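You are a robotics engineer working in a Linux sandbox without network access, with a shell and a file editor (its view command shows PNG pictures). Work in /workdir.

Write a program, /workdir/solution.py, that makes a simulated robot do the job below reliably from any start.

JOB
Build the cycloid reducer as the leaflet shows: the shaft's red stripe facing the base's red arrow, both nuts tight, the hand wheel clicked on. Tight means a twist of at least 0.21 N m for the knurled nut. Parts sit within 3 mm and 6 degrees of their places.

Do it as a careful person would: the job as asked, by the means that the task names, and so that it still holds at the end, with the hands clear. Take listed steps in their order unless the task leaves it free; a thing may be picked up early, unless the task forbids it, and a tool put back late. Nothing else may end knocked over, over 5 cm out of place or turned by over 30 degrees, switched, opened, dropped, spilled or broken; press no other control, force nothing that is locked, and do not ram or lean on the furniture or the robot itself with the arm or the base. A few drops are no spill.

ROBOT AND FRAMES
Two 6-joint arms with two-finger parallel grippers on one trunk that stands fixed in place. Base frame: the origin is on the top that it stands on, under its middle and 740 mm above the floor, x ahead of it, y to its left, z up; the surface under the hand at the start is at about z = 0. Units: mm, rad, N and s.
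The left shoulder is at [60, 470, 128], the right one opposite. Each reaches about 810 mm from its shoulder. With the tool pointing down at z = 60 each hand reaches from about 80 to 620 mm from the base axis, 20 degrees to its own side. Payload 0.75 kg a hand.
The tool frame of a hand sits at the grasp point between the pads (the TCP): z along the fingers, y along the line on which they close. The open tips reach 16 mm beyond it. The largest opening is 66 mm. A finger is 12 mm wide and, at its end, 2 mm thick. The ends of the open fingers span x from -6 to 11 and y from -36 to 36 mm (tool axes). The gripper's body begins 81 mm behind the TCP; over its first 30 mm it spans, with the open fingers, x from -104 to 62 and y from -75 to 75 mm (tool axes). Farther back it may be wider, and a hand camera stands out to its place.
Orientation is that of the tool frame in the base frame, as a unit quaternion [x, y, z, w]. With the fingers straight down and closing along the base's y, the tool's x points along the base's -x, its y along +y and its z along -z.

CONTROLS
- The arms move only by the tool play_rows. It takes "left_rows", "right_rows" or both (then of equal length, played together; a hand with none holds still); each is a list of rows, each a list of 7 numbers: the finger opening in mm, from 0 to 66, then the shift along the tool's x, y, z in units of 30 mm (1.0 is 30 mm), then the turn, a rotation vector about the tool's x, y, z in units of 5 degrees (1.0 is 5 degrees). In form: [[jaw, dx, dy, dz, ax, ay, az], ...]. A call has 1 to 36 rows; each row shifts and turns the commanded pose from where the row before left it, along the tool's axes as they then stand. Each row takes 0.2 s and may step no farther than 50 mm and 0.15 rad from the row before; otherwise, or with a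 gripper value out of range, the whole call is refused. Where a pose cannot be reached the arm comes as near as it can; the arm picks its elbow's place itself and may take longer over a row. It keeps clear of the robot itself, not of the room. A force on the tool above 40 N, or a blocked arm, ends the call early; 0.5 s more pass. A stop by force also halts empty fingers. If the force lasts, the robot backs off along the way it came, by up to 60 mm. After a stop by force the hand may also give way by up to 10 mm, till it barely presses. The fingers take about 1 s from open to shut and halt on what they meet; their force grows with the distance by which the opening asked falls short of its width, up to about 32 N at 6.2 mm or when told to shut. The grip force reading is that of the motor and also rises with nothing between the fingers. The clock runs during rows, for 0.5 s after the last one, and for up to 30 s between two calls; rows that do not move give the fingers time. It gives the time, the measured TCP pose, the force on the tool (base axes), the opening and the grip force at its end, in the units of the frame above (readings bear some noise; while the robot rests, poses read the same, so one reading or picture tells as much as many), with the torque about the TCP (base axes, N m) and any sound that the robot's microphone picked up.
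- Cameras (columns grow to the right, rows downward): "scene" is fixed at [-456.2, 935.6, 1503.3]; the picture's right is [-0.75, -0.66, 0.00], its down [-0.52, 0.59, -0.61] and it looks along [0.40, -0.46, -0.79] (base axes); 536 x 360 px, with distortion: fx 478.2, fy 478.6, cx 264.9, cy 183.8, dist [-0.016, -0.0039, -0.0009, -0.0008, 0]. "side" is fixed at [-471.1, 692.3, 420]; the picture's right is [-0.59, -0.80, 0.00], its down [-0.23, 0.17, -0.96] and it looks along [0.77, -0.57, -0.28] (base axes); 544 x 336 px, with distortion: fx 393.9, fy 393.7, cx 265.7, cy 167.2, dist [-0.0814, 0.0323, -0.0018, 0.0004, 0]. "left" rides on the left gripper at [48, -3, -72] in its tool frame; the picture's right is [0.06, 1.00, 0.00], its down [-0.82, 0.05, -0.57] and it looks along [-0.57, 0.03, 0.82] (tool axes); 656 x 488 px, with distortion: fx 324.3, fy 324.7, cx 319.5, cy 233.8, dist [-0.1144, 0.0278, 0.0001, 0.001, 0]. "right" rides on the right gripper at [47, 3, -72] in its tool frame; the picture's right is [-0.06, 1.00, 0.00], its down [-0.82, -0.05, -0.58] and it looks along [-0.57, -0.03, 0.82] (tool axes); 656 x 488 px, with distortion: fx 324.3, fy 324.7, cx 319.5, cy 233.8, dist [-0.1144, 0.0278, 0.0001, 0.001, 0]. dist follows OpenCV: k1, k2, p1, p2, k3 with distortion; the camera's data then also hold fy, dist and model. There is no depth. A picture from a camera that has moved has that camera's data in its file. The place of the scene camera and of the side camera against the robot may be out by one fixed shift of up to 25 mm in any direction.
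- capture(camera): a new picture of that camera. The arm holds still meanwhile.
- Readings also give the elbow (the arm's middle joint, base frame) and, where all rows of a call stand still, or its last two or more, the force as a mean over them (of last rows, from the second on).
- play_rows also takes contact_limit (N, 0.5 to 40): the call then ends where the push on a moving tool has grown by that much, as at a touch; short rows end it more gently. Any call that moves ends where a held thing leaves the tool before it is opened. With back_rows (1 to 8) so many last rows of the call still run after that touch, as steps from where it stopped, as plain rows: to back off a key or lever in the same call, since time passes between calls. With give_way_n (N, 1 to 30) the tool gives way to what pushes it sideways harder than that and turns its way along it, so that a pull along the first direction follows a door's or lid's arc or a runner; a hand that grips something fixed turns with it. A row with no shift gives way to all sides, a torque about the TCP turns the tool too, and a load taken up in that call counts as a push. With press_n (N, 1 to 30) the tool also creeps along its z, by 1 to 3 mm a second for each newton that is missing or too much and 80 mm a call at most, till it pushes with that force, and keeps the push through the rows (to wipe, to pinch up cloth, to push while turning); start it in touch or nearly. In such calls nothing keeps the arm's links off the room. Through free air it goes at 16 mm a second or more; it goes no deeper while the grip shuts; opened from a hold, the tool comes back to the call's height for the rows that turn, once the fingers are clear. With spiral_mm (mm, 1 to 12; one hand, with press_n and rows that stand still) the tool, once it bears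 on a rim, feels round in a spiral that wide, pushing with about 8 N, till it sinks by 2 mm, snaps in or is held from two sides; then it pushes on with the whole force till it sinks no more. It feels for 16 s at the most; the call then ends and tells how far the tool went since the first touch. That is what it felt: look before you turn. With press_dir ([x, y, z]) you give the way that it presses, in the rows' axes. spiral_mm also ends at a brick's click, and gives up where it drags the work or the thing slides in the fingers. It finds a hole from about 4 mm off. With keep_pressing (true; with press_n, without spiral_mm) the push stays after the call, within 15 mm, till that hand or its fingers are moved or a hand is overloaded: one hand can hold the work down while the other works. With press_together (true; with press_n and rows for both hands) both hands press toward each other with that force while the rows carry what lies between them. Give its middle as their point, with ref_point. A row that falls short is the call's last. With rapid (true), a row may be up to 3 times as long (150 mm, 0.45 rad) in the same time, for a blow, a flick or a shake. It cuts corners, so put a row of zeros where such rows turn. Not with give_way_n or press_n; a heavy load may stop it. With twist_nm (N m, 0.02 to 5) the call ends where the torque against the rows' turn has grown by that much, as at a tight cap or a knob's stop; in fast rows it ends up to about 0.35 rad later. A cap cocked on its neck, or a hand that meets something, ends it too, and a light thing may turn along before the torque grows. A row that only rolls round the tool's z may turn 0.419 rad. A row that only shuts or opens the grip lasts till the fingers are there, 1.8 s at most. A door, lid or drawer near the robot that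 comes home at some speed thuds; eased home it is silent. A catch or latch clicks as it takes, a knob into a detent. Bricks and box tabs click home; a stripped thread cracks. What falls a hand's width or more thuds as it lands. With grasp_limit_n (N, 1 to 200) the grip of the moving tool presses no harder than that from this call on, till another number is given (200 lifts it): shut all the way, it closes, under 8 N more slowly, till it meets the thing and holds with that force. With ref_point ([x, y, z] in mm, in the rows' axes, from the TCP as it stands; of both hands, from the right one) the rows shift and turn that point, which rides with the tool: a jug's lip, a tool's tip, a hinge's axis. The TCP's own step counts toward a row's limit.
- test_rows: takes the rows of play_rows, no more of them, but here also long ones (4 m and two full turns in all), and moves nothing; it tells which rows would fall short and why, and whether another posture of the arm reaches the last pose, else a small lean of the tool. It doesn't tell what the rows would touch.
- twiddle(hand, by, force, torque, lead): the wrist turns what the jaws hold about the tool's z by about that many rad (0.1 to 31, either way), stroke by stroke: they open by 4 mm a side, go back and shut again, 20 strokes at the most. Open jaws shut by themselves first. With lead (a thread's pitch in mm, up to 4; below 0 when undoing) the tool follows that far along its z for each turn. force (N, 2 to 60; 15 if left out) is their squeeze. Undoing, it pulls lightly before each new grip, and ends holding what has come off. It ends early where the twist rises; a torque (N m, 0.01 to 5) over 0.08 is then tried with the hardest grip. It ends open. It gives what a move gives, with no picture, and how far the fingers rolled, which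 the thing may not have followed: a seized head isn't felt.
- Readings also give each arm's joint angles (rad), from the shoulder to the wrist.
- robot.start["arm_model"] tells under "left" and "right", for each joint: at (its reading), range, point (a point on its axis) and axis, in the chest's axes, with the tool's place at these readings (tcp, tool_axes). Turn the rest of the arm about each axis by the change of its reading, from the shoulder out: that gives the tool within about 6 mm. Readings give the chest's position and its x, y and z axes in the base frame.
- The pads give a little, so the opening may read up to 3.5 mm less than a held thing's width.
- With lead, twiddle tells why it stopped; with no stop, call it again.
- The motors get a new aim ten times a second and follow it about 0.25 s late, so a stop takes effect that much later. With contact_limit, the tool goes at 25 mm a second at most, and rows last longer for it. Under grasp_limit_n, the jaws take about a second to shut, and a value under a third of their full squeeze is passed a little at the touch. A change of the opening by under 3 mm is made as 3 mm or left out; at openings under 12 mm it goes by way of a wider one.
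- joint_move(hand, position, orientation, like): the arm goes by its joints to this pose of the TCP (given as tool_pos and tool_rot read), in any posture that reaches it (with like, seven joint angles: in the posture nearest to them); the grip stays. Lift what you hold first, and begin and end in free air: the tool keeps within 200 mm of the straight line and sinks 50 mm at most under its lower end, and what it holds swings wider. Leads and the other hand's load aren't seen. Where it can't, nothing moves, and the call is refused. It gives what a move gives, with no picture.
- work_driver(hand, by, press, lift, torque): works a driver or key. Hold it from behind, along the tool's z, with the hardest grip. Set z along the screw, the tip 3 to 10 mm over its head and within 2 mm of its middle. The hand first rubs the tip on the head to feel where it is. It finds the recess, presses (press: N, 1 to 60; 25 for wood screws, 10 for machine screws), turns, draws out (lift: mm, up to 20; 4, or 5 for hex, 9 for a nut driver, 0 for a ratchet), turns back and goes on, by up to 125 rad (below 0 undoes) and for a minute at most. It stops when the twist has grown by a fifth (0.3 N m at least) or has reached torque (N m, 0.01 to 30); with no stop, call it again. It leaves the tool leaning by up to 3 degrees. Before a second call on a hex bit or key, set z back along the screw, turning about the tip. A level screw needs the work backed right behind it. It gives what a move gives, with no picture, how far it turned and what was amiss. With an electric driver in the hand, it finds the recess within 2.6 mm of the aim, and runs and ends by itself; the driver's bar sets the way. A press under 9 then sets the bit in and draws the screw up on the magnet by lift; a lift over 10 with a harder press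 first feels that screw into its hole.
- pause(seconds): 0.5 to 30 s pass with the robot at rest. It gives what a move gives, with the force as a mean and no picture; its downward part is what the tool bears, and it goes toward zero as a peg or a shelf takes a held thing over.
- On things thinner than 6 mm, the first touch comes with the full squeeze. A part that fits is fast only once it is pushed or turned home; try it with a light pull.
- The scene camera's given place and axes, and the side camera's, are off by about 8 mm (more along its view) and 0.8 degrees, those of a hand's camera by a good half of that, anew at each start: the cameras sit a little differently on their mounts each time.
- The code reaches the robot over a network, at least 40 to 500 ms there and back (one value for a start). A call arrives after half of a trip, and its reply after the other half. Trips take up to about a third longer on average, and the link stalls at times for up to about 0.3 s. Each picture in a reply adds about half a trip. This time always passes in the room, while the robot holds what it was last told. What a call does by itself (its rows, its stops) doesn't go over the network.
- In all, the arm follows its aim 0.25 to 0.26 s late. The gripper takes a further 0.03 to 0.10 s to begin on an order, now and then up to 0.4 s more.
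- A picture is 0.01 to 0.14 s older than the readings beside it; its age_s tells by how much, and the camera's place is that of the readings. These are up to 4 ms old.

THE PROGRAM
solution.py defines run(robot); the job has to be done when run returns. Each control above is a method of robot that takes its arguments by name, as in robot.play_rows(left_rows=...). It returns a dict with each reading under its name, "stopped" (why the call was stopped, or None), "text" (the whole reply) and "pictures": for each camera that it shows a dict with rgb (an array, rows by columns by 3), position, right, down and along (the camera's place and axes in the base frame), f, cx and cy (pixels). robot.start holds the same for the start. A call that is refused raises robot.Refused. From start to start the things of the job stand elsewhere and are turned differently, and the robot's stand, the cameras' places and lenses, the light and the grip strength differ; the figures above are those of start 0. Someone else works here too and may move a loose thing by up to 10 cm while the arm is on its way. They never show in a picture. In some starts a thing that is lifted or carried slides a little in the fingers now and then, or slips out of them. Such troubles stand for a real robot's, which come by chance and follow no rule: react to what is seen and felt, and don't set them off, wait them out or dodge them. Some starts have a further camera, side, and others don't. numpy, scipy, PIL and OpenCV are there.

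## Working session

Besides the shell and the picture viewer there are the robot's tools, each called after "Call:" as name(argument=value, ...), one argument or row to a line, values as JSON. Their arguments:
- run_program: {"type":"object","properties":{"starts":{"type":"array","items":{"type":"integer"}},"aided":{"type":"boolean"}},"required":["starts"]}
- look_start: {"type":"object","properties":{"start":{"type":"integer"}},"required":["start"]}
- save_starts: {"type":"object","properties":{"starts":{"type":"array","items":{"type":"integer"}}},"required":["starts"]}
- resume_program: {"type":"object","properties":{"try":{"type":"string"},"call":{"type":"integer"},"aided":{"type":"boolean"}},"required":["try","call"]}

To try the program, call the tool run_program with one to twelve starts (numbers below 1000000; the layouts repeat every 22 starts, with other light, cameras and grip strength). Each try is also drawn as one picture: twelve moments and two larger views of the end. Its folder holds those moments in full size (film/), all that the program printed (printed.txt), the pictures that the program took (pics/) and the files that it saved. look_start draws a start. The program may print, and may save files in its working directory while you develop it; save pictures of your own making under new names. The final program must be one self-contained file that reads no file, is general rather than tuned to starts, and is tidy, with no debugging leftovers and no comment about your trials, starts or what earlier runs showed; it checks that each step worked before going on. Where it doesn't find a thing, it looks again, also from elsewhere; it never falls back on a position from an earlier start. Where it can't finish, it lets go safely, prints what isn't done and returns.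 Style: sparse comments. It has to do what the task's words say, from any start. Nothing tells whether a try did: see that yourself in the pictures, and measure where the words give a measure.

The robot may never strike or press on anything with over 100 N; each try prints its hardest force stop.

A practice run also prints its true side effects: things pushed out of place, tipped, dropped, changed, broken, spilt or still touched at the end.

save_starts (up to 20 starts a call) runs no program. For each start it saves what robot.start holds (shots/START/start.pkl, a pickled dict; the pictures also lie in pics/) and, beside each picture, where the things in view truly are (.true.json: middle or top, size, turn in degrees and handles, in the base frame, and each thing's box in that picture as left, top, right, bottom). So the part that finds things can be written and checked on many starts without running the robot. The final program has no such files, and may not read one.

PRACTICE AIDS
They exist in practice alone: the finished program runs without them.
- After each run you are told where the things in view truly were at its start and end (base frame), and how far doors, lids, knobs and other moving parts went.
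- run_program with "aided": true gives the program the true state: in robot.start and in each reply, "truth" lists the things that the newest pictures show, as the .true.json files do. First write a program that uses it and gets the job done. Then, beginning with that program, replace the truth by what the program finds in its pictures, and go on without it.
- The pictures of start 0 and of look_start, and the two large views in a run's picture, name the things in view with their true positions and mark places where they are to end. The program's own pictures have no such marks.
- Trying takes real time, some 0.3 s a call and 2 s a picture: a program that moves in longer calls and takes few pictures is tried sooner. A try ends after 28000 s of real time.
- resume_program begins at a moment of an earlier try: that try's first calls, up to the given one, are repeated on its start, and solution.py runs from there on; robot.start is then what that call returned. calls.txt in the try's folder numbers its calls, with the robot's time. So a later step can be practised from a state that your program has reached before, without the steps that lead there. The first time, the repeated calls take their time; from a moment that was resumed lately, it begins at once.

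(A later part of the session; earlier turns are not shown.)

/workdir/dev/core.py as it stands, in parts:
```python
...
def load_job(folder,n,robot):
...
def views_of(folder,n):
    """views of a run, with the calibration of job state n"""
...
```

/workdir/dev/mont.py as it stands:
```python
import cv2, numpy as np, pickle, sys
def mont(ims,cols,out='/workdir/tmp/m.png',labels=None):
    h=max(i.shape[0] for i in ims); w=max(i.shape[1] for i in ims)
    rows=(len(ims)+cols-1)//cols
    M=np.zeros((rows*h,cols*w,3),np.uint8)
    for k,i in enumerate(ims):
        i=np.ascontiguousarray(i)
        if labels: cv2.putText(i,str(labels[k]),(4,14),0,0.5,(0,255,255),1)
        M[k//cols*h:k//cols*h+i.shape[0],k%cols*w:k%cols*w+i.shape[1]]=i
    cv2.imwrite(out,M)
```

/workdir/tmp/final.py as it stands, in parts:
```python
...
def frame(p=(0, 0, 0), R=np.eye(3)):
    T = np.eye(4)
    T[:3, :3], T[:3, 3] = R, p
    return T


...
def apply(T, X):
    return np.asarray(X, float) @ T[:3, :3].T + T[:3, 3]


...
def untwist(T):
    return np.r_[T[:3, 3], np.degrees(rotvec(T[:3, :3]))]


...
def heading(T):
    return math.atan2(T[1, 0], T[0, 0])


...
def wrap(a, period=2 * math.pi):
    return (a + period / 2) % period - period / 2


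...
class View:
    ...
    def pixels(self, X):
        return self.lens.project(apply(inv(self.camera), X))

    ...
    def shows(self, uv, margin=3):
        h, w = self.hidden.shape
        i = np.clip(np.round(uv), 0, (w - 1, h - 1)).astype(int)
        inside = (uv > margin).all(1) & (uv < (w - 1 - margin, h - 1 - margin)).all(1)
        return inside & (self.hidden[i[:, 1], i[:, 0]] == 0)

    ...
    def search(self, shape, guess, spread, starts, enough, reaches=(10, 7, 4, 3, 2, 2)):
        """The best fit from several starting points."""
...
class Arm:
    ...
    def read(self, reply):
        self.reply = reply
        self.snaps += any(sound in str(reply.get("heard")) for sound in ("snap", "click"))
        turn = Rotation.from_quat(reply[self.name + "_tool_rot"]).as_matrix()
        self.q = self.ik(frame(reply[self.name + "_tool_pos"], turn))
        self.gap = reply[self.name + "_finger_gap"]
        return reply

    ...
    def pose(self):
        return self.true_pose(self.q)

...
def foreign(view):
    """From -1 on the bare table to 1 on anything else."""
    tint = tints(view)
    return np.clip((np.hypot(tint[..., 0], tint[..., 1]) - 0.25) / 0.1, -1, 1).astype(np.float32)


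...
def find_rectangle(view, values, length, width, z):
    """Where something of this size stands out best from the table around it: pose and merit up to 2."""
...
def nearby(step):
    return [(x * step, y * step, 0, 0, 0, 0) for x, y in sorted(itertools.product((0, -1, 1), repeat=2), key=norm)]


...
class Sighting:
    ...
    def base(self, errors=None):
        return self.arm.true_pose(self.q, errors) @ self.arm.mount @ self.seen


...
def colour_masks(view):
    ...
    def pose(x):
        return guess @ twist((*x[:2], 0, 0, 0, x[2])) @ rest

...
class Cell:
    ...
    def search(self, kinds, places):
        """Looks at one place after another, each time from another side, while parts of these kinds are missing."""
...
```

Call:
run_program(
  starts=[100,101,103,104,106,107,110,111,113,114,115,117],
  aided=true,
)

```text
start 100: the program ran to its end; ended at 321 s after 121 calls; force stops 0; side effects: none; picture: runs/025_start100/film.png
truly, at the start (base frame, mm): reducer base middle [249.0, -6.0, 44.0], turned -86.0 degrees; ball bearing middle [121.0, -53.0, 9.0], turned 20.0 degrees; cam shaft middle [377.0, 95.0, 44.0], turned -85.0 degrees; brass roller middle [31.0, -65.0, 9.0], turned -84.0 degrees; brass roller middle [289.0, -415.0, 9.0], turned 66.0 degrees; brass roller middle [279.0, -359.0, 9.0], turned -126.0 degrees; brass roller middle [358.0, -45.0, 9.0], turned -84.0 degrees; brass roller middle [436.0, -242.0, 9.0], turned -30.0 degrees; brass roller middle [385.0, 6.0, 9.0], turned -30.0 degrees; brass roller middle [149.0, -172.0, 9.0], turned -62.0 degrees; brass roller middle [-13.0, -93.0, 9.0], turned 53.0 degrees; cam bush middle [177.0, 313.0, 12.0], turned -31.0 degrees; lobed disc middle [270.0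, 288.0, 12.0], turned -171.0 degrees; spacer tube middle [94.0, 71.0, 24.0], turned 83.0 degrees; spacer tube middle [220.0, 367.0, 24.0], turned -15.0 degrees; bridge bar middle [340.0, -260.0, 17.0], turned -90.0 degrees
truly, at the end (base frame, mm): reducer base middle [249.0, -6.0, 44.0], turned -86.0 degrees; ball bearing middle [128.0, -50.0, 9.0], turned 21.0 degrees; cam shaft middle [377.0, 95.0, 44.0], turned -85.0 degrees; brass roller middle [417.0, -424.0, 9.0], turned 88.0 degrees; brass roller middle [279.0, -359.0, 9.0], turned -126.0 degrees; brass roller middle [358.0, -45.0, 9.0], turned -84.0 degrees; brass roller middle [436.0, -242.0, 9.0], turned -30.0 degrees; brass roller middle [385.0, 6.0, 9.0], turned -30.0 degrees; brass roller middle [-13.0, -93.0, 9.0], turned 53.0 degrees; cam bush middle [177.0, 313.0, 12.0], turned -31.0 degrees; lobed disc middle [271.0, 281.0, 12.0], turned -171.0 degrees; spacer tube middle [94.0, 71.0, 24.0], turned 83.0 degrees; spacer tube middle [220.0, 367.0, 24.0], turned -15.0 degrees; bridge bar middle [340.0, -260.0, 17.0], turned -90.0 degrees; flanged guide middle [241.0, 156.0, 11.0], turned 137.0 degrees; knurled nut middle [92.0, -244.0, 8.0], turned -9.0 degrees
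RECOVERED nut
RECOVERED roller
RECOVERED bearing
RECOVERED guide
RECOVERED disc

start 101: the program ran to its end; ended at 669 s after 207 calls; force stops 0; side effects: none; picture: runs/025_start101/film.png
truly, at the start (base frame, mm): reducer base middle [272.0, 94.0, 44.0], turned -97.0 degrees; ball bearing middle [270.0, 265.0, 9.0], turned 21.0 degrees; cam shaft middle [55.0, 212.0, 44.0], turned 0.0 degrees; brass roller middle [138.0, 173.0, 9.0], turned 131.0 degrees; brass roller middle [286.0, -265.0, 9.0], turned 86.0 degrees; brass roller middle [311.0, -300.0, 9.0], turned 80.0 degrees; brass roller middle [402.0, -128.0, 9.0], turned 72.0 degrees; brass roller middle [434.0, -94.0, 9.0], turned 108.0 degrees; brass roller middle [192.0, -45.0, 9.0], turned 166.0 degrees; brass roller middle [149.0, -142.0, 9.0], turned 36.0 degrees; brass roller middle [277.0, -39.0, 9.0], turned -71.0 degrees; cam bush middle [154.0, 282.0, 12.0], turned 62.0 degrees; lobed disc middle [283.0, 376.0, 12.0], turned -171.0 degrees; spacer tube middle [337.0, 468.0, 24.0], turned -153.0 degrees; spacer tube middle [429.0, 351.0, 24.0], turned 56.0 degrees; bridge bar middle [340.0, -160.0, 17.0], turned -90.0 degrees
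truly, at the end (base frame, mm): reducer base middle [272.0, 94.0, 44.0], turned -97.0 degrees; ball bearing middle [318.0, 329.0, 15.0], turned 33.0 degrees; cam shaft middle [55.0, 212.0, 44.0], turned 0.0 degrees; brass roller middle [138.0, 173.0, 9.0], turned 131.0 degrees; brass roller middle [286.0, -265.0, 9.0], turned 86.0 degrees; brass roller middle [311.0, -300.0, 9.0], turned 80.0 degrees; brass roller middle [402.0, -128.0, 9.0], turned 72.0 degrees; brass roller middle [434.0, -94.0, 9.0], turned 108.0 degrees; brass roller middle [138.0, -23.0, 9.0], turned 84.0 degrees; brass roller middle [149.0, -142.0, 9.0], turned 36.0 degrees; brass roller middle [277.0, -39.0, 9.0], turned -71.0 degrees; cam bush middle [154.0, 282.0, 12.0], turned 62.0 degrees; lobed disc middle [440.0, 137.0, 12.0], turned 140.0 degrees; spacer tube middle [337.0, 468.0, 24.0], turned -153.0 degrees; spacer tube middle [429.0, 351.0, 24.0], turned 56.0 degrees; bridge bar middle [340.0, -160.0, 17.0], turned -90.0 degrees
RECOVERED roller
FAILED bearing
RECOVERED guide
RECOVERED disc
RECOVERED wheel

start 103: the program ran to its end; ended at 479 s after 168 calls; force stops 0; side effects: none; picture: runs/025_start103/film.png
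truly, at the start (base frame, mm): reducer base middle [238.0, -34.0, 44.0], turned 91.0 degrees; ball bearing middle [371.0, 72.0, 9.0], turned 176.0 degrees; cam shaft middle [271.0, 239.0, 44.0], turned 91.0 degrees; brass roller middle [316.0, -462.0, 9.0], turned 97.0 degrees; brass roller middle [202.0, -293.0, 9.0], turned -115.0 degrees; brass roller middle [261.0, -439.0, 9.0], turned 139.0 degrees; brass roller middle [-7.0, -336.0, 9.0], turned -93.0 degrees; brass roller middle [162.0, -367.0, 9.0], turned 143.0 degrees; brass roller middle [206.0, 103.0, 9.0], turned 27.0 degrees; brass roller middle [69.0, -51.0, 9.0], turned -45.0 degrees; brass roller middle [361.0, -110.0, 9.0], turned 22.0 degrees; cam bush middle [191.0, -204.0, 12.0], turned 170.0 degrees; lobed disc middle [74.0, 229.0, 12.0], turned 119.0 degrees; spacer tube middle [214.0, 196.0, 24.0], turned 94.0 degrees; spacer tube middle [304.0, 398.0, 24.0], turned -96.0 degrees; bridge bar middle [340.0, -260.0, 17.0], turned -90.0 degrees
truly, at the end (base frame, mm): reducer base middle [238.0, -34.0, 44.0], turned 91.0 degrees; ball bearing middle [369.0, 67.0, 9.0], turned -172.0 degrees; cam shaft middle [271.0, 239.0, 44.0], turned 91.0 degrees; brass roller middle [316.0, -462.0, 9.0], turned 97.0 degrees; brass roller middle [202.0, -293.0, 9.0], turned -115.0 degrees; brass roller middle [261.0, -439.0, 9.0], turned 139.0 degrees; brass roller middle [-7.0, -336.0, 9.0], turned -93.0 degrees; brass roller middle [162.0, -367.0, 9.0], turned 143.0 degrees; brass roller middle [203.0, 104.0, 9.0], turned 15.0 degrees; brass roller middle [69.0, -51.0, 9.0], turned -45.0 degrees; brass roller middle [361.0, -110.0, 9.0], turned 22.0 degrees; cam bush middle [191.0, -204.0, 12.0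], turned 170.0 degrees; lobed disc middle [76.0, 217.0, 12.0], turned 135.0 degrees; spacer tube middle [214.0, 196.0, 24.0], turned 94.0 degrees; spacer tube middle [304.0, 398.0, 24.0], turned -96.0 degrees; bridge bar middle [340.0, -260.0, 17.0], turned -90.0 degrees
FAILED bearing
FAILED guide
RECOVERED disc
FAILED wheel
FAILED roller

start 104: the program ran to its end; ended at 651 s after 220 calls; force stops 0; side effects: none; picture: runs/025_start104/film.png
truly, at the start (base frame, mm): reducer base middle [246.0, 16.0, 44.0], turned -90.0 degrees; ball bearing middle [93.0, 166.0, 9.0], turned -84.0 degrees; cam shaft middle [244.0, 447.0, 44.0], turned 158.0 degrees; brass roller middle [225.0, -423.0, 9.0], turned 9.0 degrees; brass roller middle [183.0, -360.0, 9.0], turned 111.0 degrees; brass roller middle [292.0, -536.0, 9.0], turned -118.0 degrees; brass roller middle [263.0, -149.0, 9.0], turned -91.0 degrees; brass roller middle [417.0, -52.0, 9.0], turned 41.0 degrees; brass roller middle [101.0, 49.0, 9.0], turned -27.0 degrees; brass roller middle [326.0, -445.0, 9.0], turned 29.0 degrees; brass roller middle [155.0, -244.0, 9.0], turned 152.0 degrees; cam bush middle [200.0, -134.0, 12.0], turned 37.0 degrees; lobed disc middle [403.0, 303.0, 12.0], turned -156.0 degrees; spacer tube middle [422.0, 19.0, 24.0], turned 16.0 degrees; spacer tube middle [384.0, 74.0, 24.0], turned 73.0 degrees; bridge bar middle [340.0, -260.0, 17.0], turned -90.0 degrees
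truly, at the end (base frame, mm): reducer base middle [246.0, 16.0, 44.0], turned -90.0 degrees; ball bearing middle [93.0, 166.0, 9.0], turned -84.0 degrees; cam shaft middle [190.0, 403.0, 15.0], turned 120.0 degrees; brass roller middle [225.0, -423.0, 9.0], turned 9.0 degrees; brass roller middle [183.0, -360.0, 9.0], turned 111.0 degrees; brass roller middle [414.0, -462.0, 9.0], turned 83.0 degrees; brass roller middle [263.0, -149.0, 9.0], turned -91.0 degrees; brass roller middle [417.0, -52.0, 9.0], turned 41.0 degrees; brass roller middle [101.0, 49.0, 9.0], turned -27.0 degrees; brass roller middle [326.0, -445.0, 9.0], turned 29.0 degrees; brass roller middle [155.0, -244.0, 9.0], turned 152.0 degrees; cam bush middle [200.0, -134.0, 12.0], turned 37.0 degrees; lobed disc middle [425.0, 320.0, 12.0], turned 68.0 degrees; spacer tube middle [422.0, 19.0, 24.0], turned 16.0 degrees; spacer tube middle [384.0, 74.0, 24.0], turned 73.0 degrees; bridge bar middle [340.0, -260.0, 17.0], turned -90.0 degrees
RECOVERED guide
RECOVERED disc
RECOVERED wheel
RECOVERED roller
FAILED shaft

start 106: the program ran to its end; ended at 585 s after 198 calls; force stops 1, the hardest at 60 N; side effects: none; picture: runs/025_start106/film.png
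truly, at the start (base frame, mm): reducer base middle [345.0, -23.0, 44.0], turned -73.0 degrees; ball bearing middle [440.0, 149.0, 9.0], turned 76.0 degrees; cam shaft middle [82.0, 331.0, 44.0], turned -21.0 degrees; brass roller middle [59.0, -318.0, 9.0], turned -51.0 degrees; brass roller middle [190.0, -259.0, 9.0], turned 155.0 degrees; brass roller middle [221.0, -58.0, 9.0], turned -20.0 degrees; brass roller middle [435.0, -172.0, 9.0], turned 5.0 degrees; brass roller middle [246.0, -507.0, 9.0], turned 105.0 degrees; brass roller middle [216.0, 125.0, 9.0], turned 167.0 degrees; brass roller middle [268.0, -338.0, 9.0], turned 96.0 degrees; brass roller middle [162.0, 17.0, 9.0], turned -90.0 degrees; cam bush middle [284.0, 393.0, 12.0], turned 156.0 degrees; lobed disc middle [356.0, 295.0, 12.0], turned -160.0 degrees; spacer tube middle [215.0, -113.0, 24.0], turned -77.0 degrees; spacer tube middle [222.0, 412.0, 24.0], turned -122.0 degrees; bridge bar middle [340.0, -260.0, 17.0], turned -90.0 degrees
truly, at the end (base frame, mm): 
RECOVERED bush
FAILED nut
RECOVERED roller
RECOVERED bearing
RECOVERED guide

start 107: the program ran to its end; ended at 708 s after 215 calls; force stops 0; side effects: none; picture: runs/025_start107/film.png
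truly, at the start (base frame, mm): reducer base middle [263.0, -16.0, 44.0], turned -90.0 degrees; ball bearing middle [382.0, -16.0, 9.0], turned -127.0 degrees; cam shaft middle [390.0, 266.0, 44.0], turned -62.0 degrees; brass roller middle [173.0, -192.0, 9.0], turned 100.0 degrees; brass roller middle [222.0, -150.0, 9.0], turned 152.0 degrees; brass roller middle [224.0, -244.0, 9.0], turned -35.0 degrees; brass roller middle [85.0, -194.0, 9.0], turned 32.0 degrees; brass roller middle [411.0, -303.0, 9.0], turned -135.0 degrees; brass roller middle [162.0, -372.0, 9.0], turned -105.0 degrees; brass roller middle [214.0, -421.0, 9.0], turned 32.0 degrees; brass roller middle [461.0, -157.0, 9.0], turned -91.0 degrees; cam bush middle [53.0, 123.0, 12.0], turned 115.0 degrees; lobed disc middle [290.0, 358.0, 12.0], turned 118.0 degrees; spacer tube middle [94.0, -14.0, 24.0], turned 11.0 degrees; spacer tube middle [378.0, 92.0, 24.0], turned -144.0 degrees; bridge bar middle [340.0, -260.0, 17.0], turned -90.0 degrees
truly, at the end (base frame, mm): reducer base middle [263.0, -16.0, 44.0], turned -90.0 degrees; ball bearing middle [382.0, -16.0, 9.0], turned -127.0 degrees; cam shaft middle [436.0, 130.0, 44.0], turned 12.0 degrees; brass roller middle [173.0, -192.0, 9.0], turned 100.0 degrees; brass roller middle [278.0, -182.0, 9.0], turned 165.0 degrees; brass roller middle [224.0, -244.0, 9.0], turned -35.0 degrees; brass roller middle [85.0, -194.0, 9.0], turned 32.0 degrees; brass roller middle [411.0, -303.0, 9.0], turned -135.0 degrees; brass roller middle [162.0, -372.0, 9.0], turned -105.0 degrees; brass roller middle [214.0, -421.0, 9.0], turned 32.0 degrees; brass roller middle [461.0, -157.0, 9.0], turned -91.0 degrees; cam bush middle [53.0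, 123.0, 12.0], turned 115.0 degrees; lobed disc middle [260.0, 256.0, 12.0], turned 108.0 degrees; spacer tube middle [94.0, -14.0, 24.0], turned 11.0 degrees; spacer tube middle [464.0, 94.0, 9.0], turned 155.0 degrees; bridge bar middle [340.0, -260.0, 17.0], turned -90.0 degrees
RECOVERED disc
RECOVERED wheel
RECOVERED roller
RECOVERED shaft
FAILED tube

start 110: the program ran to its end; ended at 370 s after 130 calls; force stops 0; side effects: none; picture: runs/025_start110/film.png
truly, at the start (base frame, mm): reducer base middle [245.0, 75.0, 44.0], turned -87.0 degrees; ball bearing middle [317.0, 386.0, 9.0], turned 80.0 degrees; cam shaft middle [56.0, 114.0, 44.0], turned -124.0 degrees; brass roller middle [139.0, -97.0, 9.0], turned 129.0 degrees; brass roller middle [316.0, -300.0, 9.0], turned 64.0 degrees; brass roller middle [378.0, 63.0, 9.0], turned 167.0 degrees; brass roller middle [368.0, 4.0, 9.0], turned 36.0 degrees; brass roller middle [396.0, -192.0, 9.0], turned -10.0 degrees; brass roller middle [300.0, -362.0, 9.0], turned 3.0 degrees; brass roller middle [258.0, -61.0, 9.0], turned -60.0 degrees; brass roller middle [75.0, -175.0, 9.0], turned -21.0 degrees; cam bush middle [125.0, 282.0, 12.0], turned -38.0 degrees; lobed disc middle [319.0, 482.0, 12.0], turned -30.0 degrees; spacer tube middle [82.0, 200.0, 24.0], turned -163.0 degrees; spacer tube middle [401.0, 583.0, 24.0], turned 25.0 degrees; bridge bar middle [340.0, -160.0, 17.0], turned -90.0 degrees
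truly, at the end (base frame, mm): 
RECOVERED bush
RECOVERED nut
RECOVERED roller
RECOVERED bearing
RECOVERED guide

start 111: the program ran to its end; ended at 469 s after 164 calls; force stops 0; side effects: none; picture: runs/025_start111/film.png
truly, at the start (base frame, mm): reducer base middle [354.0, -163.0, 44.0], turned -176.0 degrees; ball bearing middle [199.0, -38.0, 9.0], turned 109.0 degrees; cam shaft middle [147.0, 33.0, 44.0], turned 1.0 degrees; brass roller middle [483.0, -353.0, 9.0], turned -132.0 degrees; brass roller middle [429.0, -307.0, 9.0], turned 102.0 degrees; brass roller middle [74.0, -194.0, 9.0], turned 99.0 degrees; brass roller middle [176.0, -631.0, 9.0], turned -54.0 degrees; brass roller middle [191.0, -361.0, 9.0], turned 102.0 degrees; brass roller middle [134.0, -260.0, 9.0], turned -76.0 degrees; brass roller middle [279.0, -573.0, 9.0], turned -4.0 degrees; brass roller middle [237.0, -372.0, 9.0], turned 21.0 degrees; cam bush middle [146.0, 323.0, 12.0], turned -69.0 degrees; lobed disc middle [373.0, 175.0, 12.0], turned 144.0 degrees; spacer tube middle [250.0, 238.0, 24.0], turned -118.0 degrees; spacer tube middle [162.0, 232.0, 24.0], turned -69.0 degrees; bridge bar middle [340.0, -360.0, 17.0], turned -90.0 degrees
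truly, at the end (base frame, mm): reducer base middle [354.0, -163.0, 44.0], turned -176.0 degrees; ball bearing middle [200.0, -39.0, 9.0], turned 109.0 degrees; cam shaft middle [147.0, 33.0, 44.0], turned 1.0 degrees; brass roller middle [483.0, -353.0, 9.0], turned -132.0 degrees; brass roller middle [429.0, -307.0, 9.0], turned 102.0 degrees; brass roller middle [74.0, -194.0, 9.0], turned 99.0 degrees; brass roller middle [176.0, -631.0, 9.0], turned -54.0 degrees; brass roller middle [191.0, -361.0, 9.0], turned 102.0 degrees; brass roller middle [134.0, -260.0, 9.0], turned -76.0 degrees; brass roller middle [279.0, -573.0, 9.0], turned -4.0 degrees; brass roller middle [201.0, -195.0, 9.0], turned 0.0 degrees; cam bush middle [146.0, 323.0, 12.0], turned -69.0 degrees; lobed disc middle [310.0, 136.0, 12.0], turned 146.0 degrees; spacer tube middle [250.0, 238.0, 24.0], turned -118.0 degrees; spacer tube middle [162.0, 232.0, 24.0], turned -69.0 degrees; bridge bar middle [340.0, -360.0, 17.0], turned -90.0 degrees
RECOVERED bearing
RECOVERED guide
RECOVERED disc
RECOVERED wheel
RECOVERED roller

start 113: the program ran to its end; ended at 668 s after 228 calls; force stops 0; side effects: none; picture: runs/025_start113/film.png
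truly, at the start (base frame, mm): reducer base middle [253.0, 28.0, 44.0], turned 18.0 degrees; ball bearing middle [80.0, 316.0, 9.0], turned -43.0 degrees; cam shaft middle [135.0, 175.0, 44.0], turned -113.0 degrees; brass roller middle [357.0, -322.0, 9.0], turned -82.0 degrees; brass roller middle [105.0, -207.0, 9.0], turned 35.0 degrees; brass roller middle [51.0, -256.0, 9.0], turned 22.0 degrees; brass roller middle [190.0, -444.0, 9.0], turned -139.0 degrees; brass roller middle [223.0, -379.0, 9.0], turned -170.0 degrees; brass roller middle [193.0, -114.0, 9.0], turned -90.0 degrees; brass roller middle [228.0, -254.0, 9.0], turned 145.0 degrees; brass roller middle [343.0, -142.0, 9.0], turned 100.0 degrees; cam bush middle [-9.0, 90.0, 12.0], turned -46.0 degrees; lobed disc middle [390.0, 254.0, 12.0], turned -100.0 degrees; spacer tube middle [107.0, -108.0, 24.0], turned -27.0 degrees; spacer tube middle [290.0, 309.0, 24.0], turned 54.0 degrees; bridge bar middle [290.0, -210.0, 17.0], turned -90.0 degrees
truly, at the end (base frame, mm): reducer base middle [253.0, 28.0, 44.0], turned 18.0 degrees; ball bearing middle [80.0, 316.0, 9.0], turned -43.0 degrees; cam shaft middle [109.0, 182.0, 44.0], turned -149.0 degrees; brass roller middle [357.0, -322.0, 9.0], turned -82.0 degrees; brass roller middle [105.0, -207.0, 9.0], turned 35.0 degrees; brass roller middle [51.0, -256.0, 9.0], turned 22.0 degrees; brass roller middle [190.0, -444.0, 9.0], turned -139.0 degrees; brass roller middle [226.0, 213.0, 9.0], turned 25.0 degrees; brass roller middle [193.0, -114.0, 9.0], turned -90.0 degrees; brass roller middle [228.0, -254.0, 9.0], turned 145.0 degrees; brass roller middle [343.0, -142.0, 9.0], turned 100.0 degrees; cam bush middle [-10.0, 91.0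, 12.0], turned -46.0 degrees; lobed disc middle [393.0, 254.0, 12.0], turned -99.0 degrees; spacer tube middle [107.0, -108.0, 24.0], turned -27.0 degrees; spacer tube middle [290.0, 309.0, 24.0], turned 54.0 degrees; bridge bar middle [290.0, -210.0, 17.0], turned -90.0 degrees
FAILED guide
RECOVERED disc
RECOVERED wheel
RECOVERED roller
RECOVERED shaft

start 114: the program ran to its end; ended at 484 s after 176 calls; force stops 0; side effects: none; picture: runs/025_start114/film.png
truly, at the start (base frame, mm): reducer base middle [250.0, -145.0, 44.0], turned 180.0 degrees; ball bearing middle [398.0, -46.0, 9.0], turned -139.0 degrees; cam shaft middle [440.0, 145.0, 44.0], turned 169.0 degrees; brass roller middle [394.0, -231.0, 9.0], turned -164.0 degrees; brass roller middle [498.0, -435.0, 9.0], turned 6.0 degrees; brass roller middle [104.0, -169.0, 9.0], turned 52.0 degrees; brass roller middle [230.0, -303.0, 9.0], turned -168.0 degrees; brass roller middle [342.0, -13.0, 9.0], turned -75.0 degrees; brass roller middle [175.0, -363.0, 9.0], turned -118.0 degrees; brass roller middle [112.0, -229.0, 9.0], turned -77.0 degrees; brass roller middle [267.0, -350.0, 9.0], turned 29.0 degrees; cam bush middle [393.0, -100.0, 12.0], turned -12.0 degrees; lobed disc middle [39.0, 231.0, 12.0], turned 74.0 degrees; spacer tube middle [284.0, 261.0, 24.0], turned 7.0 degrees; spacer tube middle [274.0, 103.0, 24.0], turned 134.0 degrees; bridge bar middle [340.0, -360.0, 17.0], turned -90.0 degrees
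truly, at the end (base frame, mm): reducer base middle [250.0, -145.0, 44.0], turned 180.0 degrees; ball bearing middle [398.0, -46.0, 9.0], turned -139.0 degrees; cam shaft middle [441.0, 148.0, 44.0], turned 168.0 degrees; brass roller middle [394.0, -231.0, 9.0], turned -164.0 degrees; brass roller middle [498.0, -435.0, 9.0], turned 6.0 degrees; brass roller middle [104.0, -169.0, 9.0], turned 52.0 degrees; brass roller middle [230.0, -303.0, 9.0], turned -168.0 degrees; brass roller middle [344.0, -21.0, 9.0], turned -79.0 degrees; brass roller middle [175.0, -363.0, 9.0], turned -118.0 degrees; brass roller middle [110.0, -250.0, 9.0], turned 72.0 degrees; brass roller middle [267.0, -350.0, 9.0], turned 29.0 degrees; cam bush middle [393.0, -100.0, 12.0], turned -12.0 degrees; lobed disc middle [40.0, 220.0, 12.0], turned 74.0 degrees; spacer tube middle [284.0, 262.0, 24.0], turned 7.0 degrees; spacer tube middle [277.0, 163.0, 24.0], turned -138.0 degrees; bridge bar middle [340.0, -360.0, 17.0], turned -90.0 degrees
RECOVERED disc
RECOVERED wheel
RECOVERED roller
RECOVERED shaft
RECOVERED tube

start 115: the program ran to its end; ended at 559 s after 183 calls; force stops 0; side effects: none; picture: runs/025_start115/film.png
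truly, at the start (base frame, mm): reducer base middle [232.0, -76.0, 44.0], turned 95.0 degrees; ball bearing middle [62.0, 299.0, 9.0], turned -86.0 degrees; cam shaft middle [372.0, 168.0, 44.0], turned -73.0 degrees; brass roller middle [390.0, -224.0, 9.0], turned 174.0 degrees; brass roller middle [281.0, 124.0, 9.0], turned 165.0 degrees; brass roller middle [192.0, -223.0, 9.0], turned -65.0 degrees; brass roller middle [273.0, -383.0, 9.0], turned 149.0 degrees; brass roller middle [419.0, -110.0, 9.0], turned 83.0 degrees; brass roller middle [154.0, -326.0, 9.0], turned -67.0 degrees; brass roller middle [187.0, -415.0, 9.0], turned 51.0 degrees; brass roller middle [273.0, -279.0, 9.0], turned -158.0 degrees; cam bush middle [254.0, 65.0, 12.0], turned -178.0 degrees; lobed disc middle [80.0, 174.0, 12.0], turned -156.0 degrees; spacer tube middle [398.0, -75.0, 24.0], turned -4.0 degrees; spacer tube middle [448.0, 413.0, 24.0], turned -180.0 degrees; bridge bar middle [340.0, -310.0, 17.0], turned -90.0 degrees
truly, at the end (base frame, mm): 
RECOVERED guide
RECOVERED disc
RECOVERED wheel
RECOVERED roller
RECOVERED shaft

start 117: the program ran to its end; ended at 395 s after 135 calls; force stops 0; side effects: none; picture: runs/025_start117/film.png
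truly, at the start (base frame, mm): reducer base middle [276.0, -126.0, 44.0], turned -80.0 degrees; ball bearing middle [196.0, 97.0, 9.0], turned 173.0 degrees; cam shaft middle [444.0, 141.0, 44.0], turned 139.0 degrees; brass roller middle [87.0, -140.0, 9.0], turned 137.0 degrees; brass roller middle [278.0, 17.0, 9.0], turned -72.0 degrees; brass roller middle [423.0, -325.0, 9.0], turned 150.0 degrees; brass roller middle [411.0, -382.0, 9.0], turned -12.0 degrees; brass roller middle [272.0, -290.0, 9.0], turned -97.0 degrees; brass roller middle [142.0, -186.0, 9.0], turned 143.0 degrees; brass roller middle [182.0, -516.0, 9.0], turned 73.0 degrees; brass roller middle [319.0, -517.0, 9.0], turned -112.0 degrees; cam bush middle [112.0, 121.0, 12.0], turned 141.0 degrees; lobed disc middle [371.0, 331.0, 12.0], turned 77.0 degrees; spacer tube middle [440.0, -118.0, 24.0], turned 133.0 degrees; spacer tube middle [197.0, 202.0, 24.0], turned -17.0 degrees; bridge bar middle [340.0, -360.0, 17.0], turned -90.0 degrees
truly, at the end (base frame, mm): reducer base middle [276.0, -126.0, 44.0], turned -80.0 degrees; ball bearing middle [196.0, 97.0, 9.0], turned 173.0 degrees; cam shaft middle [443.0, 141.0, 44.0], turned 142.0 degrees; brass roller middle [87.0, -140.0, 9.0], turned 137.0 degrees; brass roller middle [423.0, -325.0, 9.0], turned 150.0 degrees; brass roller middle [411.0, -382.0, 9.0], turned -12.0 degrees; brass roller middle [272.0, -290.0, 9.0], turned -97.0 degrees; brass roller middle [158.0, -175.0, 9.0], turned -143.0 degrees; brass roller middle [182.0, -516.0, 9.0], turned 73.0 degrees; brass roller middle [319.0, -517.0, 9.0], turned -112.0 degrees; cam bush middle [112.0, 121.0, 12.0], turned 141.0 degrees; lobed disc middle [362.0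, 269.0, 12.0], turned 67.0 degrees; spacer tube middle [440.0, -118.0, 24.0], turned 133.0 degrees; spacer tube middle [197.0, 202.0, 24.0], turned -17.0 degrees; bridge bar middle [340.0, -360.0, 17.0], turned -90.0 degrees; flanged guide middle [315.0, -128.0, 28.0], turned 27.0 degrees
FAILED guide
RECOVERED disc
RECOVERED wheel
RECOVERED roller
RECOVERED shaft
```

```bash
cd /workdir; for s in 101:bearing 103:bearing 103:guide 104:shaft 106:nut 107:tube 113:guide 117:guide; do n=${s%:*}; k=${s#*:}; echo "=== $n $k"; awk "/#### trial $k/{f=1} f{print} /#### FAILED $k/{if(f)exit}" runs/025_start$n/notes.txt | grep -v "settle\|== state\|  move\|####" | awk -v k=$k '!(/stray\?/ && $3!=k)' | sed 's/time_s.*wrist_torque[^|]*|//' | cut -c1-150 | tail -n +2 | head -17; done
```

```text
=== 101 bearing
[67]   miss [ 0.13  0.23 -0.43 -0.11  0.13  0.14] gap 29.1 force 32.5
[69] DROP at [285.47 149.84 134.43] row 10
[69] TROUBLE dropped
[71]   landed [-0.19  0.05 -0.45 -0.97 -0.94  0.  ] 0.35 False
[88] stray? bearing [206.4   45.19] 0.51 lean 57.66
[91] TROUBLE the bearing is not where it was
[93] stray? bearing [ 519.96 -214.02] 0.46 lean 72.84
[96] TROUBLE the bearing is not where it was
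[114] stray? bearing [226.94 149.11] 0.5 lean 55.75
[117] TROUBLE the bearing is not where it was
=== 103 bearing
[35] REPLAN
[37] pick bearing left off [6.72 7.37] merit 0.55 lean 8.6 z -6.36
[37] rescue 0.9 8.6 [384.74  92.33] (9, 30) 1.0
[39] pick bearing left off [-7.72 -6.88] merit 0.75 lean 6.18 z -14.74
[39] rescue 0.8 6.18 [377.02  85.45] (9, 30) 1.0
[44]   miss [-0.72  0.15 -1.84  0.09 -0.46  0.07] gap 0.0 force 23.7
[46] TROUBLE the bearing was missed
[48] TROUBLE the bearing is not where it was
[52] stray? bearing [136.94  27.31] 0.54 lean 110.48
[54] TROUBLE the bearing is not where it was
[56] stray? bearing [284.81 279.84] 0.47 lean 76.5
[58] TROUBLE the bearing is not where it was
=== 103 guide
[60] REPLAN
[62] pick guide left off [-0.73  0.3 ] merit 0.83 lean 6.11 z -12.19
[62] REPLAN
[64] pick guide left off [3.85 2.45] merit 0.7 lean 13.46 z -5.4
[64] rescue 0.4 13.46 [430.88 228.7 ] (13.5, 28) 1.0
[66] pick guide left off [-4.   -1.98] merit 0.71 lean 6.31 z -12.48
[66] rescue 0.6 6.31 [426.88 226.71] (13.5, 28) 1.0
[71]   miss [-0.27 -0.56 -1.78 -0.02 -0.49  0.53] gap 26.7 force 32.8
[73] DROP at [424.65 298.2   63.68] row 13
[73] TROUBLE dropped
[75] stray? guide [372.04 329.4 ] 0.74 lean 89.71
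[77] pick guide left off [-5.91  1.56] merit 0.67 lean 90.64 z 12.49
[77] rescue 1.8 90.64 [366.13 330.96] (13.5, 28) 1.0
[79] rescue 1.8 90.64 [366.13 330.96] (13.5, 28) 1.0
[87]   miss [-0.54  0.05  0.5  -1.02 -0.25  0.31] gap 0.0 force 23.3
[89] TROUBLE the guide was missed
[91] TROUBLE the guide is not where it was
=== 104 shaft
[205]   miss [-0.73 -0.06  1.11  0.09  0.16  0.09] gap 11.1 force 30.6
[207] DROP at [277.76 417.72 156.89] row 6
[207] TROUBLE dropped
[209] stray? shaft [219.9  416.33] 0.76 lean 98.2
[211] pick shaft left off [-1.37 -0.96] merit 0.72 lean 98.2 z 18.12
[211] rescue 153.9 98.2 [218.53 415.38] (62, 12) -0.17
[212] STOP  left joints allow a turn about the tool's z of: [0.0, -2.618]
[212] TROUBLE the left arm was stopped on its way: out of reach
[215] pick shaft left off [0. 0.] merit 0.72 lean 98.2 z 18.12
[215] rescue 153.9 98.2 [218.53 415.38] (62, 12) -0.17
[216] STOP  left joints allow a turn about the tool's z of: [0.0, -2.618]
[216] TROUBLE the left arm was stopped on its way: out of reach
[219] pick shaft left off [-2. -2.] merit 0.68 lean 98.2 z 18.12
[219] rescue 153.9 98.2 [216.53 413.38] (62, 12) -0.17
[220] STOP  left joints allow a turn about the tool's z of: [0.0, -2.618]
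[220] TROUBLE the left arm was stopped on its way: out of reach
=== 106 nut
[62] TROUBLE the nut is not where it was
[64] found nut [ 210.11 -361.02] 0.93 lean 0.0
[64] relay 0.26 1000.0 [120. -40.]
[66] pick nut right off [-1.37 -1.13] merit 0.84 lean 0.0 z 0.56
[69]   miss [ 0.05  0.68 -0.21 -0.15  0.02 -0.18] gap 26.0 force 32.9
[71] DROP at [ 291.4  -379.31  102.21] row 5
[71] TROUBLE dropped
[73] stray? nut [ 210.11 -361.02] 0.93 lean 0.0
[75] stray? nut [ 210.11 -361.02] 0.93 lean 0.0
[77] stray? nut [ 210.11 -361.02] 0.93 lean 0.0
[79] found nut [ 210.21 -262.51] 0.57 lean 0.0
[79] relay 0.44 1000.0 [120. -40.]
[81] TROUBLE the nut is not where it was
[83] stray? nut [268.02  -0.79] 0.56 lean 64.43
[85] TROUBLE the nut is not where it was
=== 107 tube
[151] pick tube left off [-1.27 -5.61] merit 0.69 lean 97.01 z 12.41
[151] rescue 85.2 97.01 [475.55  68.75] (24.0, 48) 0.0
[153] pick tube left off [-2.16  1.5 ] merit 0.77 lean 95.82 z 12.1
[153] rescue 83.8 95.82 [473.39  70.25] (24.0, 48) 0.0
[160]   miss [ 1.49 -0.51 -0.14  0.12  0.21  0.14] gap 48.0 force 21.2
[162] DROP at [475.4  137.03 117.28] row 8
[162] TROUBLE dropped
[164] stray? tube [465.33  91.83] 0.74 lean 81.06
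[166] TROUBLE the tube is not where it was
[168] stray? tube [466.67  96.35] 0.83 lean 101.97
[170] TROUBLE the tube is not where it was
[215] TROUBLE no tube was found
=== 113 guide
[38]   miss [-0.5  -0.16  1.05 -0.   -0.02 -0.  ] gap 27.0 force 22.3
[40] DROP at [ 96.9   96.01 103.49] row 6
[40] TROUBLE dropped
[42] stray? guide [-7.98 58.07] 0.55 lean 88.62
[44] pick guide left off [-2.81 -0.61] merit 0.79 lean 86.83 z 12.18
[44] rescue 119.6 86.83 [-10.78  57.47] (11.0, 22) 0.0
[47] rescue 119.6 86.83 [-10.78  57.47] (11.0, 22) 0.0
[52] TROUBLE the fingers were stopped on their way to the guide
[56] pick guide left off [-0.91 -0.2 ] merit 0.65 lean 87.12 z 13.07
[56] rescue 105.4 87.12 [-11.69  57.27] (11.0, 22) 0.0
[59] rescue 105.4 87.12 [-11.69  57.27] (11.0, 22) 0.0
[64] TROUBLE the fingers were stopped on their way to the guide
[68] TROUBLE the guide is not where it was
[70] stray? guide [-7.4  55.38] 0.59 lean 88.09
[72] pick guide left off [-3.05  1.88] merit 0.79 lean 88.87 z 12.74
[72] rescue 123.4 88.87 [-10.46  57.26] (11.0, 22) 0.0
[75] rescue 123.4 88.87 [-10.46  57.26] (11.0, 22) 0.0
=== 117 guide
[42]   miss [ 0.33  0.69 -0.22 -0.28 -0.34 -0.09] gap 26.4 force 23.7
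[44] DROP at [ 286.42 -124.33  147.72] row 11
[44] TROUBLE dropped
[46]   landed [ 0.89 -0.17 44.6   0.27  1.06  0.  ] 0.23 False
[48] stray? guide [ 317.6  -129.42] 0.68 lean 2.87
[50] pick guide right off [-0.1  -0.43] merit 0.69 lean 168.07 z 36.3
[50] rescue 1000.0 168.07 [ 317.5  -129.85] None None
[50] TROUBLE the guide can't be taken where it lies
[52] pick guide right off [0.16 0.87] merit 0.67 lean 168.6 z 37.56
[52] rescue 1000.0 168.6 [ 317.66 -128.99] None None
[52] TROUBLE the guide can't be taken where it lies
[54] pick guide right off [-0.86 -0.4 ] merit 0.61 lean 11.87 z 16.07
[54] rescue 1.9 11.87 [ 316.8  -129.39] (13.5, 28) 1.0
[56] pick guide right off [ 0.75 -0.03] merit 0.67 lean 161.81 z 38.57
[56] rescue 1000.0 161.81 [ 317.55 -129.42] None None
[56] TROUBLE the guide can't be taken where it lies
```

```bash
cd /workdir; head -32 runs/025_start103/notes.txt | grep -v found | cut -c1-160; ls -d runs/*start103; cat > tmp/a28.py <<'EOF'
exec(open('/workdir/dev/core.py').read())
for f in sorted(glob.glob('runs/*_start103')):
    n=min(int(re.search(r'job(\d+)',x)[1]) for x in glob.glob(f+'/job*.pkl')); j=load_job(f,n,None)
    print(f,n,j.base[:3,3],np.degrees(heading(j.base)))
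    for a in j.arms: print(' ',a.name,np.degrees(a.errors),'mount',untwist(inv(a.listed_mount)@a.mount),len(a.mount_fits)); print(np.array(a.mount_fits))
    for s in j.sightings: print('  ',s.arm.name,s.q,untwist(inv(j.base)@s.base()),round(norm(s.weight@untwist(inv(j.base)@s.base())),1))
EOF
python tmp/a28.py
```

```text
[32] == state 32
[32] #### trial bearing
[35] pick bearing left off [11.16 12.81] merit 0.81 lean 6.06 z -12.5
[35]   move [315.   0.] 9.18
[35] REPLAN
[35] == state 35
[37] pick bearing left off [6.72 7.37] merit 0.55 lean 8.6 z -6.36
[37] rescue 0.9 8.6 [384.74  92.33] (9, 30) 1.0
[39] pick bearing left off [-7.72 -6.88] merit 0.75 lean 6.18 z -14.74
[39] rescue 0.8 6.18 [377.02  85.45] (9, 30) 1.0
[40]     settle [0.25 0.68] 0.82 [ 0.46 -0.11 -0.12]
[41]     settle [-0.46  2.08] 0.37 [ 0.27 -0.19 -0.07]
runs/016_start103
runs/025_start103
runs/016_start103 32 [229.45 -35.65   0.  ] 91.84055374939804
  left [ 1.29  0.83 -0.66 -1.31  3.05  0.52 -0.24  0.    0.31  0.13] mount [ 0.46  3.68  6.3  -0.36  0.73  0.48] 7
[[ 0.83  3.87  6.24 -0.24  0.51  0.46]
 [ 0.47  3.69  6.3  -0.34  0.7   0.47]
 [ 0.46  3.68  6.33 -0.34  0.73  0.5 ]
 [ 0.47  3.62  6.26 -0.41  0.71  0.48]
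 [ 0.31  3.66  6.31 -0.38  0.8   0.45]
 [ 0.38  3.64  6.31 -0.37  0.77  0.5 ]
 [ 0.4   3.74  6.14 -0.36  0.76  0.48]]
  right [ 1.7   0.5  -0.01 -3.35 -1.03 -2.97 -0.16 -0.    0.64  0.03] mount [ 3.91 -0.87 -2.99  0.18 -0.01  0.06] 7
[[ 3.89 -0.97 -2.91  0.13  0.    0.06]
 [ 3.92 -0.84 -2.99  0.19 -0.01  0.06]
 [ 3.85 -0.87 -2.98  0.18  0.01  0.04]
 [ 3.93 -0.95 -3.    0.12 -0.03  0.03]
 [ 3.92 -0.86 -3.    0.18 -0.02  0.07]
 [ 3.91 -0.88 -2.94  0.18 -0.01  0.06]
 [ 3.91 -0.8  -3.01  0.21 -0.01  0.05]]
   left [-1.12  0.58  0.71  0.23  2.14  0.54] [-1.19  0.24 -2.1   0.14  0.28 -0.09] 3.2
   left [-1.24 -0.01  1.48  0.2   1.93  0.54] [ 1.89  0.11  2.07 -0.11 -0.14  0.08] 3.1
   left [-0.7   0.44  0.94  0.33  2.03  0.79] [-8.15  3.24 -8.63  0.03  0.54 -0.07] 6.9
   left [-1.28  0.55  1.08  0.03  1.46 -0.01] [-0.04 -0.08  0.19  0.08  0.05 -0.05] 1.0
   left [-1.35  0.8   0.68  0.02  1.61 -1.28] [0.09 0.15 0.05 0.13 0.02 0.08] 1.1
   right [ 1.11  0.57  0.71 -0.24  2.14 -0.55] [-0.2   0.12  0.05  0.09 -0.18 -0.01] 1.3
   right [ 1.19 -0.02  1.47 -0.13  1.99 -0.53] [ 0.11 -0.19  0.02 -0.14 -0.18 -0.03] 1.4
   right [1.17 0.33 1.4  0.05 1.43 0.04] [-0.03 -0.09 -0.41  0.15 -0.01  0.11] 1.8
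   right [1.25 0.52 1.12 0.06 1.51 1.33] [ 0.19  0.18  0.2   0.1  -0.08 -0.  ] 1.1
runs/025_start103 32 [228.54 -36.86   0.  ] 92.09452592402623
  left [ 0.23 -0.03  0.85  2.64  1.36 -1.7   0.52  0.05 24.64 -0.12] mount [ 0.46  3.67  6.27 -0.37  0.72  0.48] 7
[[ 0.83  3.87  6.24 -0.24  0.51  0.46]
 [ 0.47  3.69  6.3  -0.34  0.7   0.47]
 [ 0.46  3.67  6.32 -0.34  0.72  0.5 ]
 [ 0.47  3.6   6.27 -0.41  0.71  0.48]
 [ 0.37  3.67  6.27 -0.38  0.76  0.48]
 [ 0.37  3.65  6.27 -0.37  0.79  0.52]
 [ 0.42  3.71  6.17 -0.38  0.76  0.49]]
  right [ 1.78  0.1   0.28 -3.42 -1.02 -3.07 -0.05  0.03  0.38  0.34] mount [ 3.91 -0.87 -2.99  0.18 -0.01  0.06] 7
[[ 3.89 -0.98 -2.91  0.13  0.    0.06]
 [ 3.92 -0.85 -2.99  0.18 -0.01  0.06]
 [ 3.86 -0.87 -2.97  0.19  0.    0.03]
 [ 3.92 -0.94 -3.    0.13 -0.02  0.03]
 [ 3.9  -0.85 -3.    0.18 -0.01  0.06]
 [ 3.91 -0.89 -2.93  0.18 -0.    0.06]
 [ 3.91 -0.8  -3.01  0.21 -0.01  0.05]]
   left [-1.12  0.58  0.71  0.23  2.14  0.54] [ -7.36   2.34 -13.16  -0.05   0.23   0.19] 20.5
   left [-1.24 -0.01  1.48  0.2   1.93  0.54] [-1.72 -0.52 -1.92 -0.32  0.37  0.46] 3.9
   left [-0.7   0.44  0.94  0.34  2.03  0.79] [ -16.13    9.57    5.63   -1.92    1.45 -179.37] 657.7
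   right [ 1.11  0.57  0.72 -0.23  2.14 -0.55] [-0.08  0.07  0.02  0.01 -0.18 -0.02] 1.1
   right [ 1.23 -0.02  1.47 -0.16  1.96 -0.55] [ 0.11 -0.13 -0.12 -0.16 -0.14 -0.09] 1.2
   right [1.17 0.32 1.4  0.06 1.42 0.05] [ 0.29  0.06 -0.31  0.07 -0.    0.07] 1.4
   right [1.28 0.49 1.17 0.02 1.47 1.33] [-0.09 -0.07  0.12  0.08  0.01 -0.03] 0.8
```

```bash
cd /workdir; cat > tmp/a29.py <<'EOF'
exec(open('/workdir/dev/core.py').read())
ARROW=np.array([(0,-62,13.6),(0,-66,13.6),(-3,-68,13.6),(3,-68,13.6)])
def red(v,T):
    uv=v.pixels(apply(T,ARROW)); ok=v.shows(uv)
    if not ok.any(): return None
    c,r=np.round(uv[ok]).astype(int).T; return round(float(colour_masks(v)['red'][r,c].mean()),1)
F=sorted(glob.glob('runs/02[45]_start*'))[int(sys.argv[1])::2]
for f in F:
    n=min(int(re.search(r'job(\d+)',x)[1]) for x in glob.glob(f+'/job*.pkl')); j,V,d=views_of(f,n)
    true=j.base; out=[]
    for k,v in V.items():
        if k>n: break
        middle,merit=find_rectangle(v,foreign(v),200,144,10)
        if merit<0.9: continue
        fits=[]
        for turn in (0,math.pi):
            g=middle@frame(R=rz(turn))@frame((0,6,0)); r=v.search(j.shape,g,(10,10,10,2,2,4),nearby(6),0.75); fits.append(v.fit(j.shape,r.pose,(10,10,20,5,5,4),(4,3,2,2)))
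        b=max(fits,key=lambda x:x.score)
        if b.score<0.6 or b.count<=200: continue
        other=v.fit(j.shape,b.pose@frame(R=rz(math.pi)),(10,10,20,5,5,4),(3,2))
        wrong=abs(wrap(heading(b.pose)-heading(true)))>1
        out.append(f"{'WRONG ' if wrong else ''}{b.score:.2f}/{other.score:.2f} n{b.count} r{red(v,b.pose)}/{red(v,other.pose)}")
    print(f[-8:],' | '.join(o for o in out if 'WRONG' in o or 'r1.0' not in o or float(o[:4])-float(o[5:9])<0.08),f'({len(out)})',flush=True)
EOF
(python tmp/a29.py 0 > tmp/o1.txt 2>&1 &); python tmp/a29.py 1 > tmp/o2.txt 2>&1; sleep 15; cat tmp/o1.txt tmp/o2.txt | cut -c1-230
```

```text
_start44 0.84/0.80 n432 r1.0/None | 0.86/0.78 n446 r1.0/0.0 (9)
_start52 0.67/0.64 n439 r0.0/0.0 (8)
_start61 0.83/0.76 n424 r1.0/0.0 | 0.80/0.66 n288 r0.8/0.0 | 0.84/0.78 n436 r1.0/0.0 | 0.95/0.84 n328 rNone/0.0 | 0.90/0.83 n443 r1.0/0.0 (11)
_start89 0.85/0.80 n452 r1.0/0.0 | 0.92/0.85 n409 r1.0/0.0 | 0.94/0.83 n412 r0.0/0.0 | 0.96/0.84 n334 r0.0/0.0 (7)
_start94 0.84/0.73 n369 rNone/0.0 | 0.83/0.79 n373 r1.0/0.0 | 0.90/0.80 n427 r0.2/0.0 | 0.96/0.84 n335 rNone/0.0 | 0.92/0.87 n367 r1.0/None | 0.94/0.81 n422 r0.8/0.0 | 0.92/0.80 n425 r0.2/0.0 (10)
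_start96 0.70/0.64 n440 r0.0/0.0 | 0.82/0.77 n457 r1.0/0.0 | 0.88/0.79 n432 r0.8/0.0 | 0.66/0.57 n405 r0.0/0.0 (12)
start100 0.92/0.87 n446 r1.0/0.0 | 0.73/0.70 n305 rNone/0.0 | 0.90/0.83 n441 r1.0/0.0 | 0.91/0.82 n326 rNone/0.0 (10)
start103 WRONG 0.75/0.75 n278 rNone/0.8 | 0.93/0.75 n406 r0.0/0.0 | 0.94/0.78 n399 r0.0/0.0 (9)
start106 0.88/0.76 n450 r0.0/0.0 (8)
start110 0.92/0.86 n428 r1.0/None | 0.85/0.78 n446 r1.0/0.0 | 0.83/0.79 n344 rNone/0.0 (9)
start113 0.83/0.70 n436 r0.5/0.0 | 0.93/0.80 n396 r0.0/0.0 | 0.87/0.75 n400 r0.0/0.0 (9)
start115 0.69/0.69 n323 r0.8/None | 0.92/0.79 n409 r0.2/0.0 | 0.90/0.88 n253 r1.0/None | 0.94/0.79 n404 r0.2/0.0 (10)
_start49 WRONG 0.72/0.73 n288 rNone/0.8 | 0.91/0.76 n413 r0.2/0.0 | 0.95/0.79 n402 r0.0/0.0 (9)
_start57 0.89/0.83 n367 r1.0/None | 0.75/0.72 n414 r0.0/0.0 | 0.86/0.80 n444 r1.0/0.0 | 0.86/0.79 n320 r1.0/0.0 (10)
_start65 0.79/0.77 n343 r1.0/None | 0.94/0.86 n460 r1.0/0.0 | 0.94/0.88 n204 r1.0/None (9)
_start90 0.86/0.83 n329 r1.0/None | 0.86/0.75 n424 r0.8/0.0 | 0.84/0.77 n330 r1.0/None | 0.88/0.81 n450 r1.0/0.0 (10)
_start95 0.87/0.79 n452 r0.8/0.0 | 0.86/0.83 n405 r0.2/0.0 | 0.77/0.70 n473 r1.0/0.0 | 0.82/0.74 n321 r1.0/None | 0.85/0.74 n404 rNone/0.0 | 0.81/0.79 n464 r0.5/0.0 (13)
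_start99 0.80/0.67 n450 r0.8/0.0 | 0.89/0.86 n335 r1.0/None (9)
start101 0.83/0.75 n315 rNone/0.0 | 0.87/0.79 n405 r1.0/0.0 (10)
start104 0.94/0.87 n441 r1.0/0.0 | 0.80/0.71 n348 rNone/0.0 | 0.86/0.80 n426 r1.0/0.0 (10)
start107 0.91/0.87 n425 r1.0/None | 0.79/0.72 n419 r1.0/0.0 | 0.88/0.82 n441 r1.0/0.0 | 0.90/0.83 n351 rNone/0.0 (10)
start111 0.96/0.82 n450 r0.0/0.0 | 0.93/0.80 n369 r0.0/0.0 (7)
start114 0.87/0.84 n455 r1.0/0.0 | 0.84/0.78 n407 r1.0/0.0 | 0.94/0.80 n369 r0.5/0.0 | 0.90/0.78 n294 rNone/0.0 | 0.90/0.76 n415 r0.5/0.0 (10)
start117 0.86/0.79 n451 r1.0/0.0 | 0.86/0.79 n446 r1.0/0.0 | 0.95/0.89 n326 r1.0/None | 0.95/0.83 n329 rNone/0.0 (10)
```

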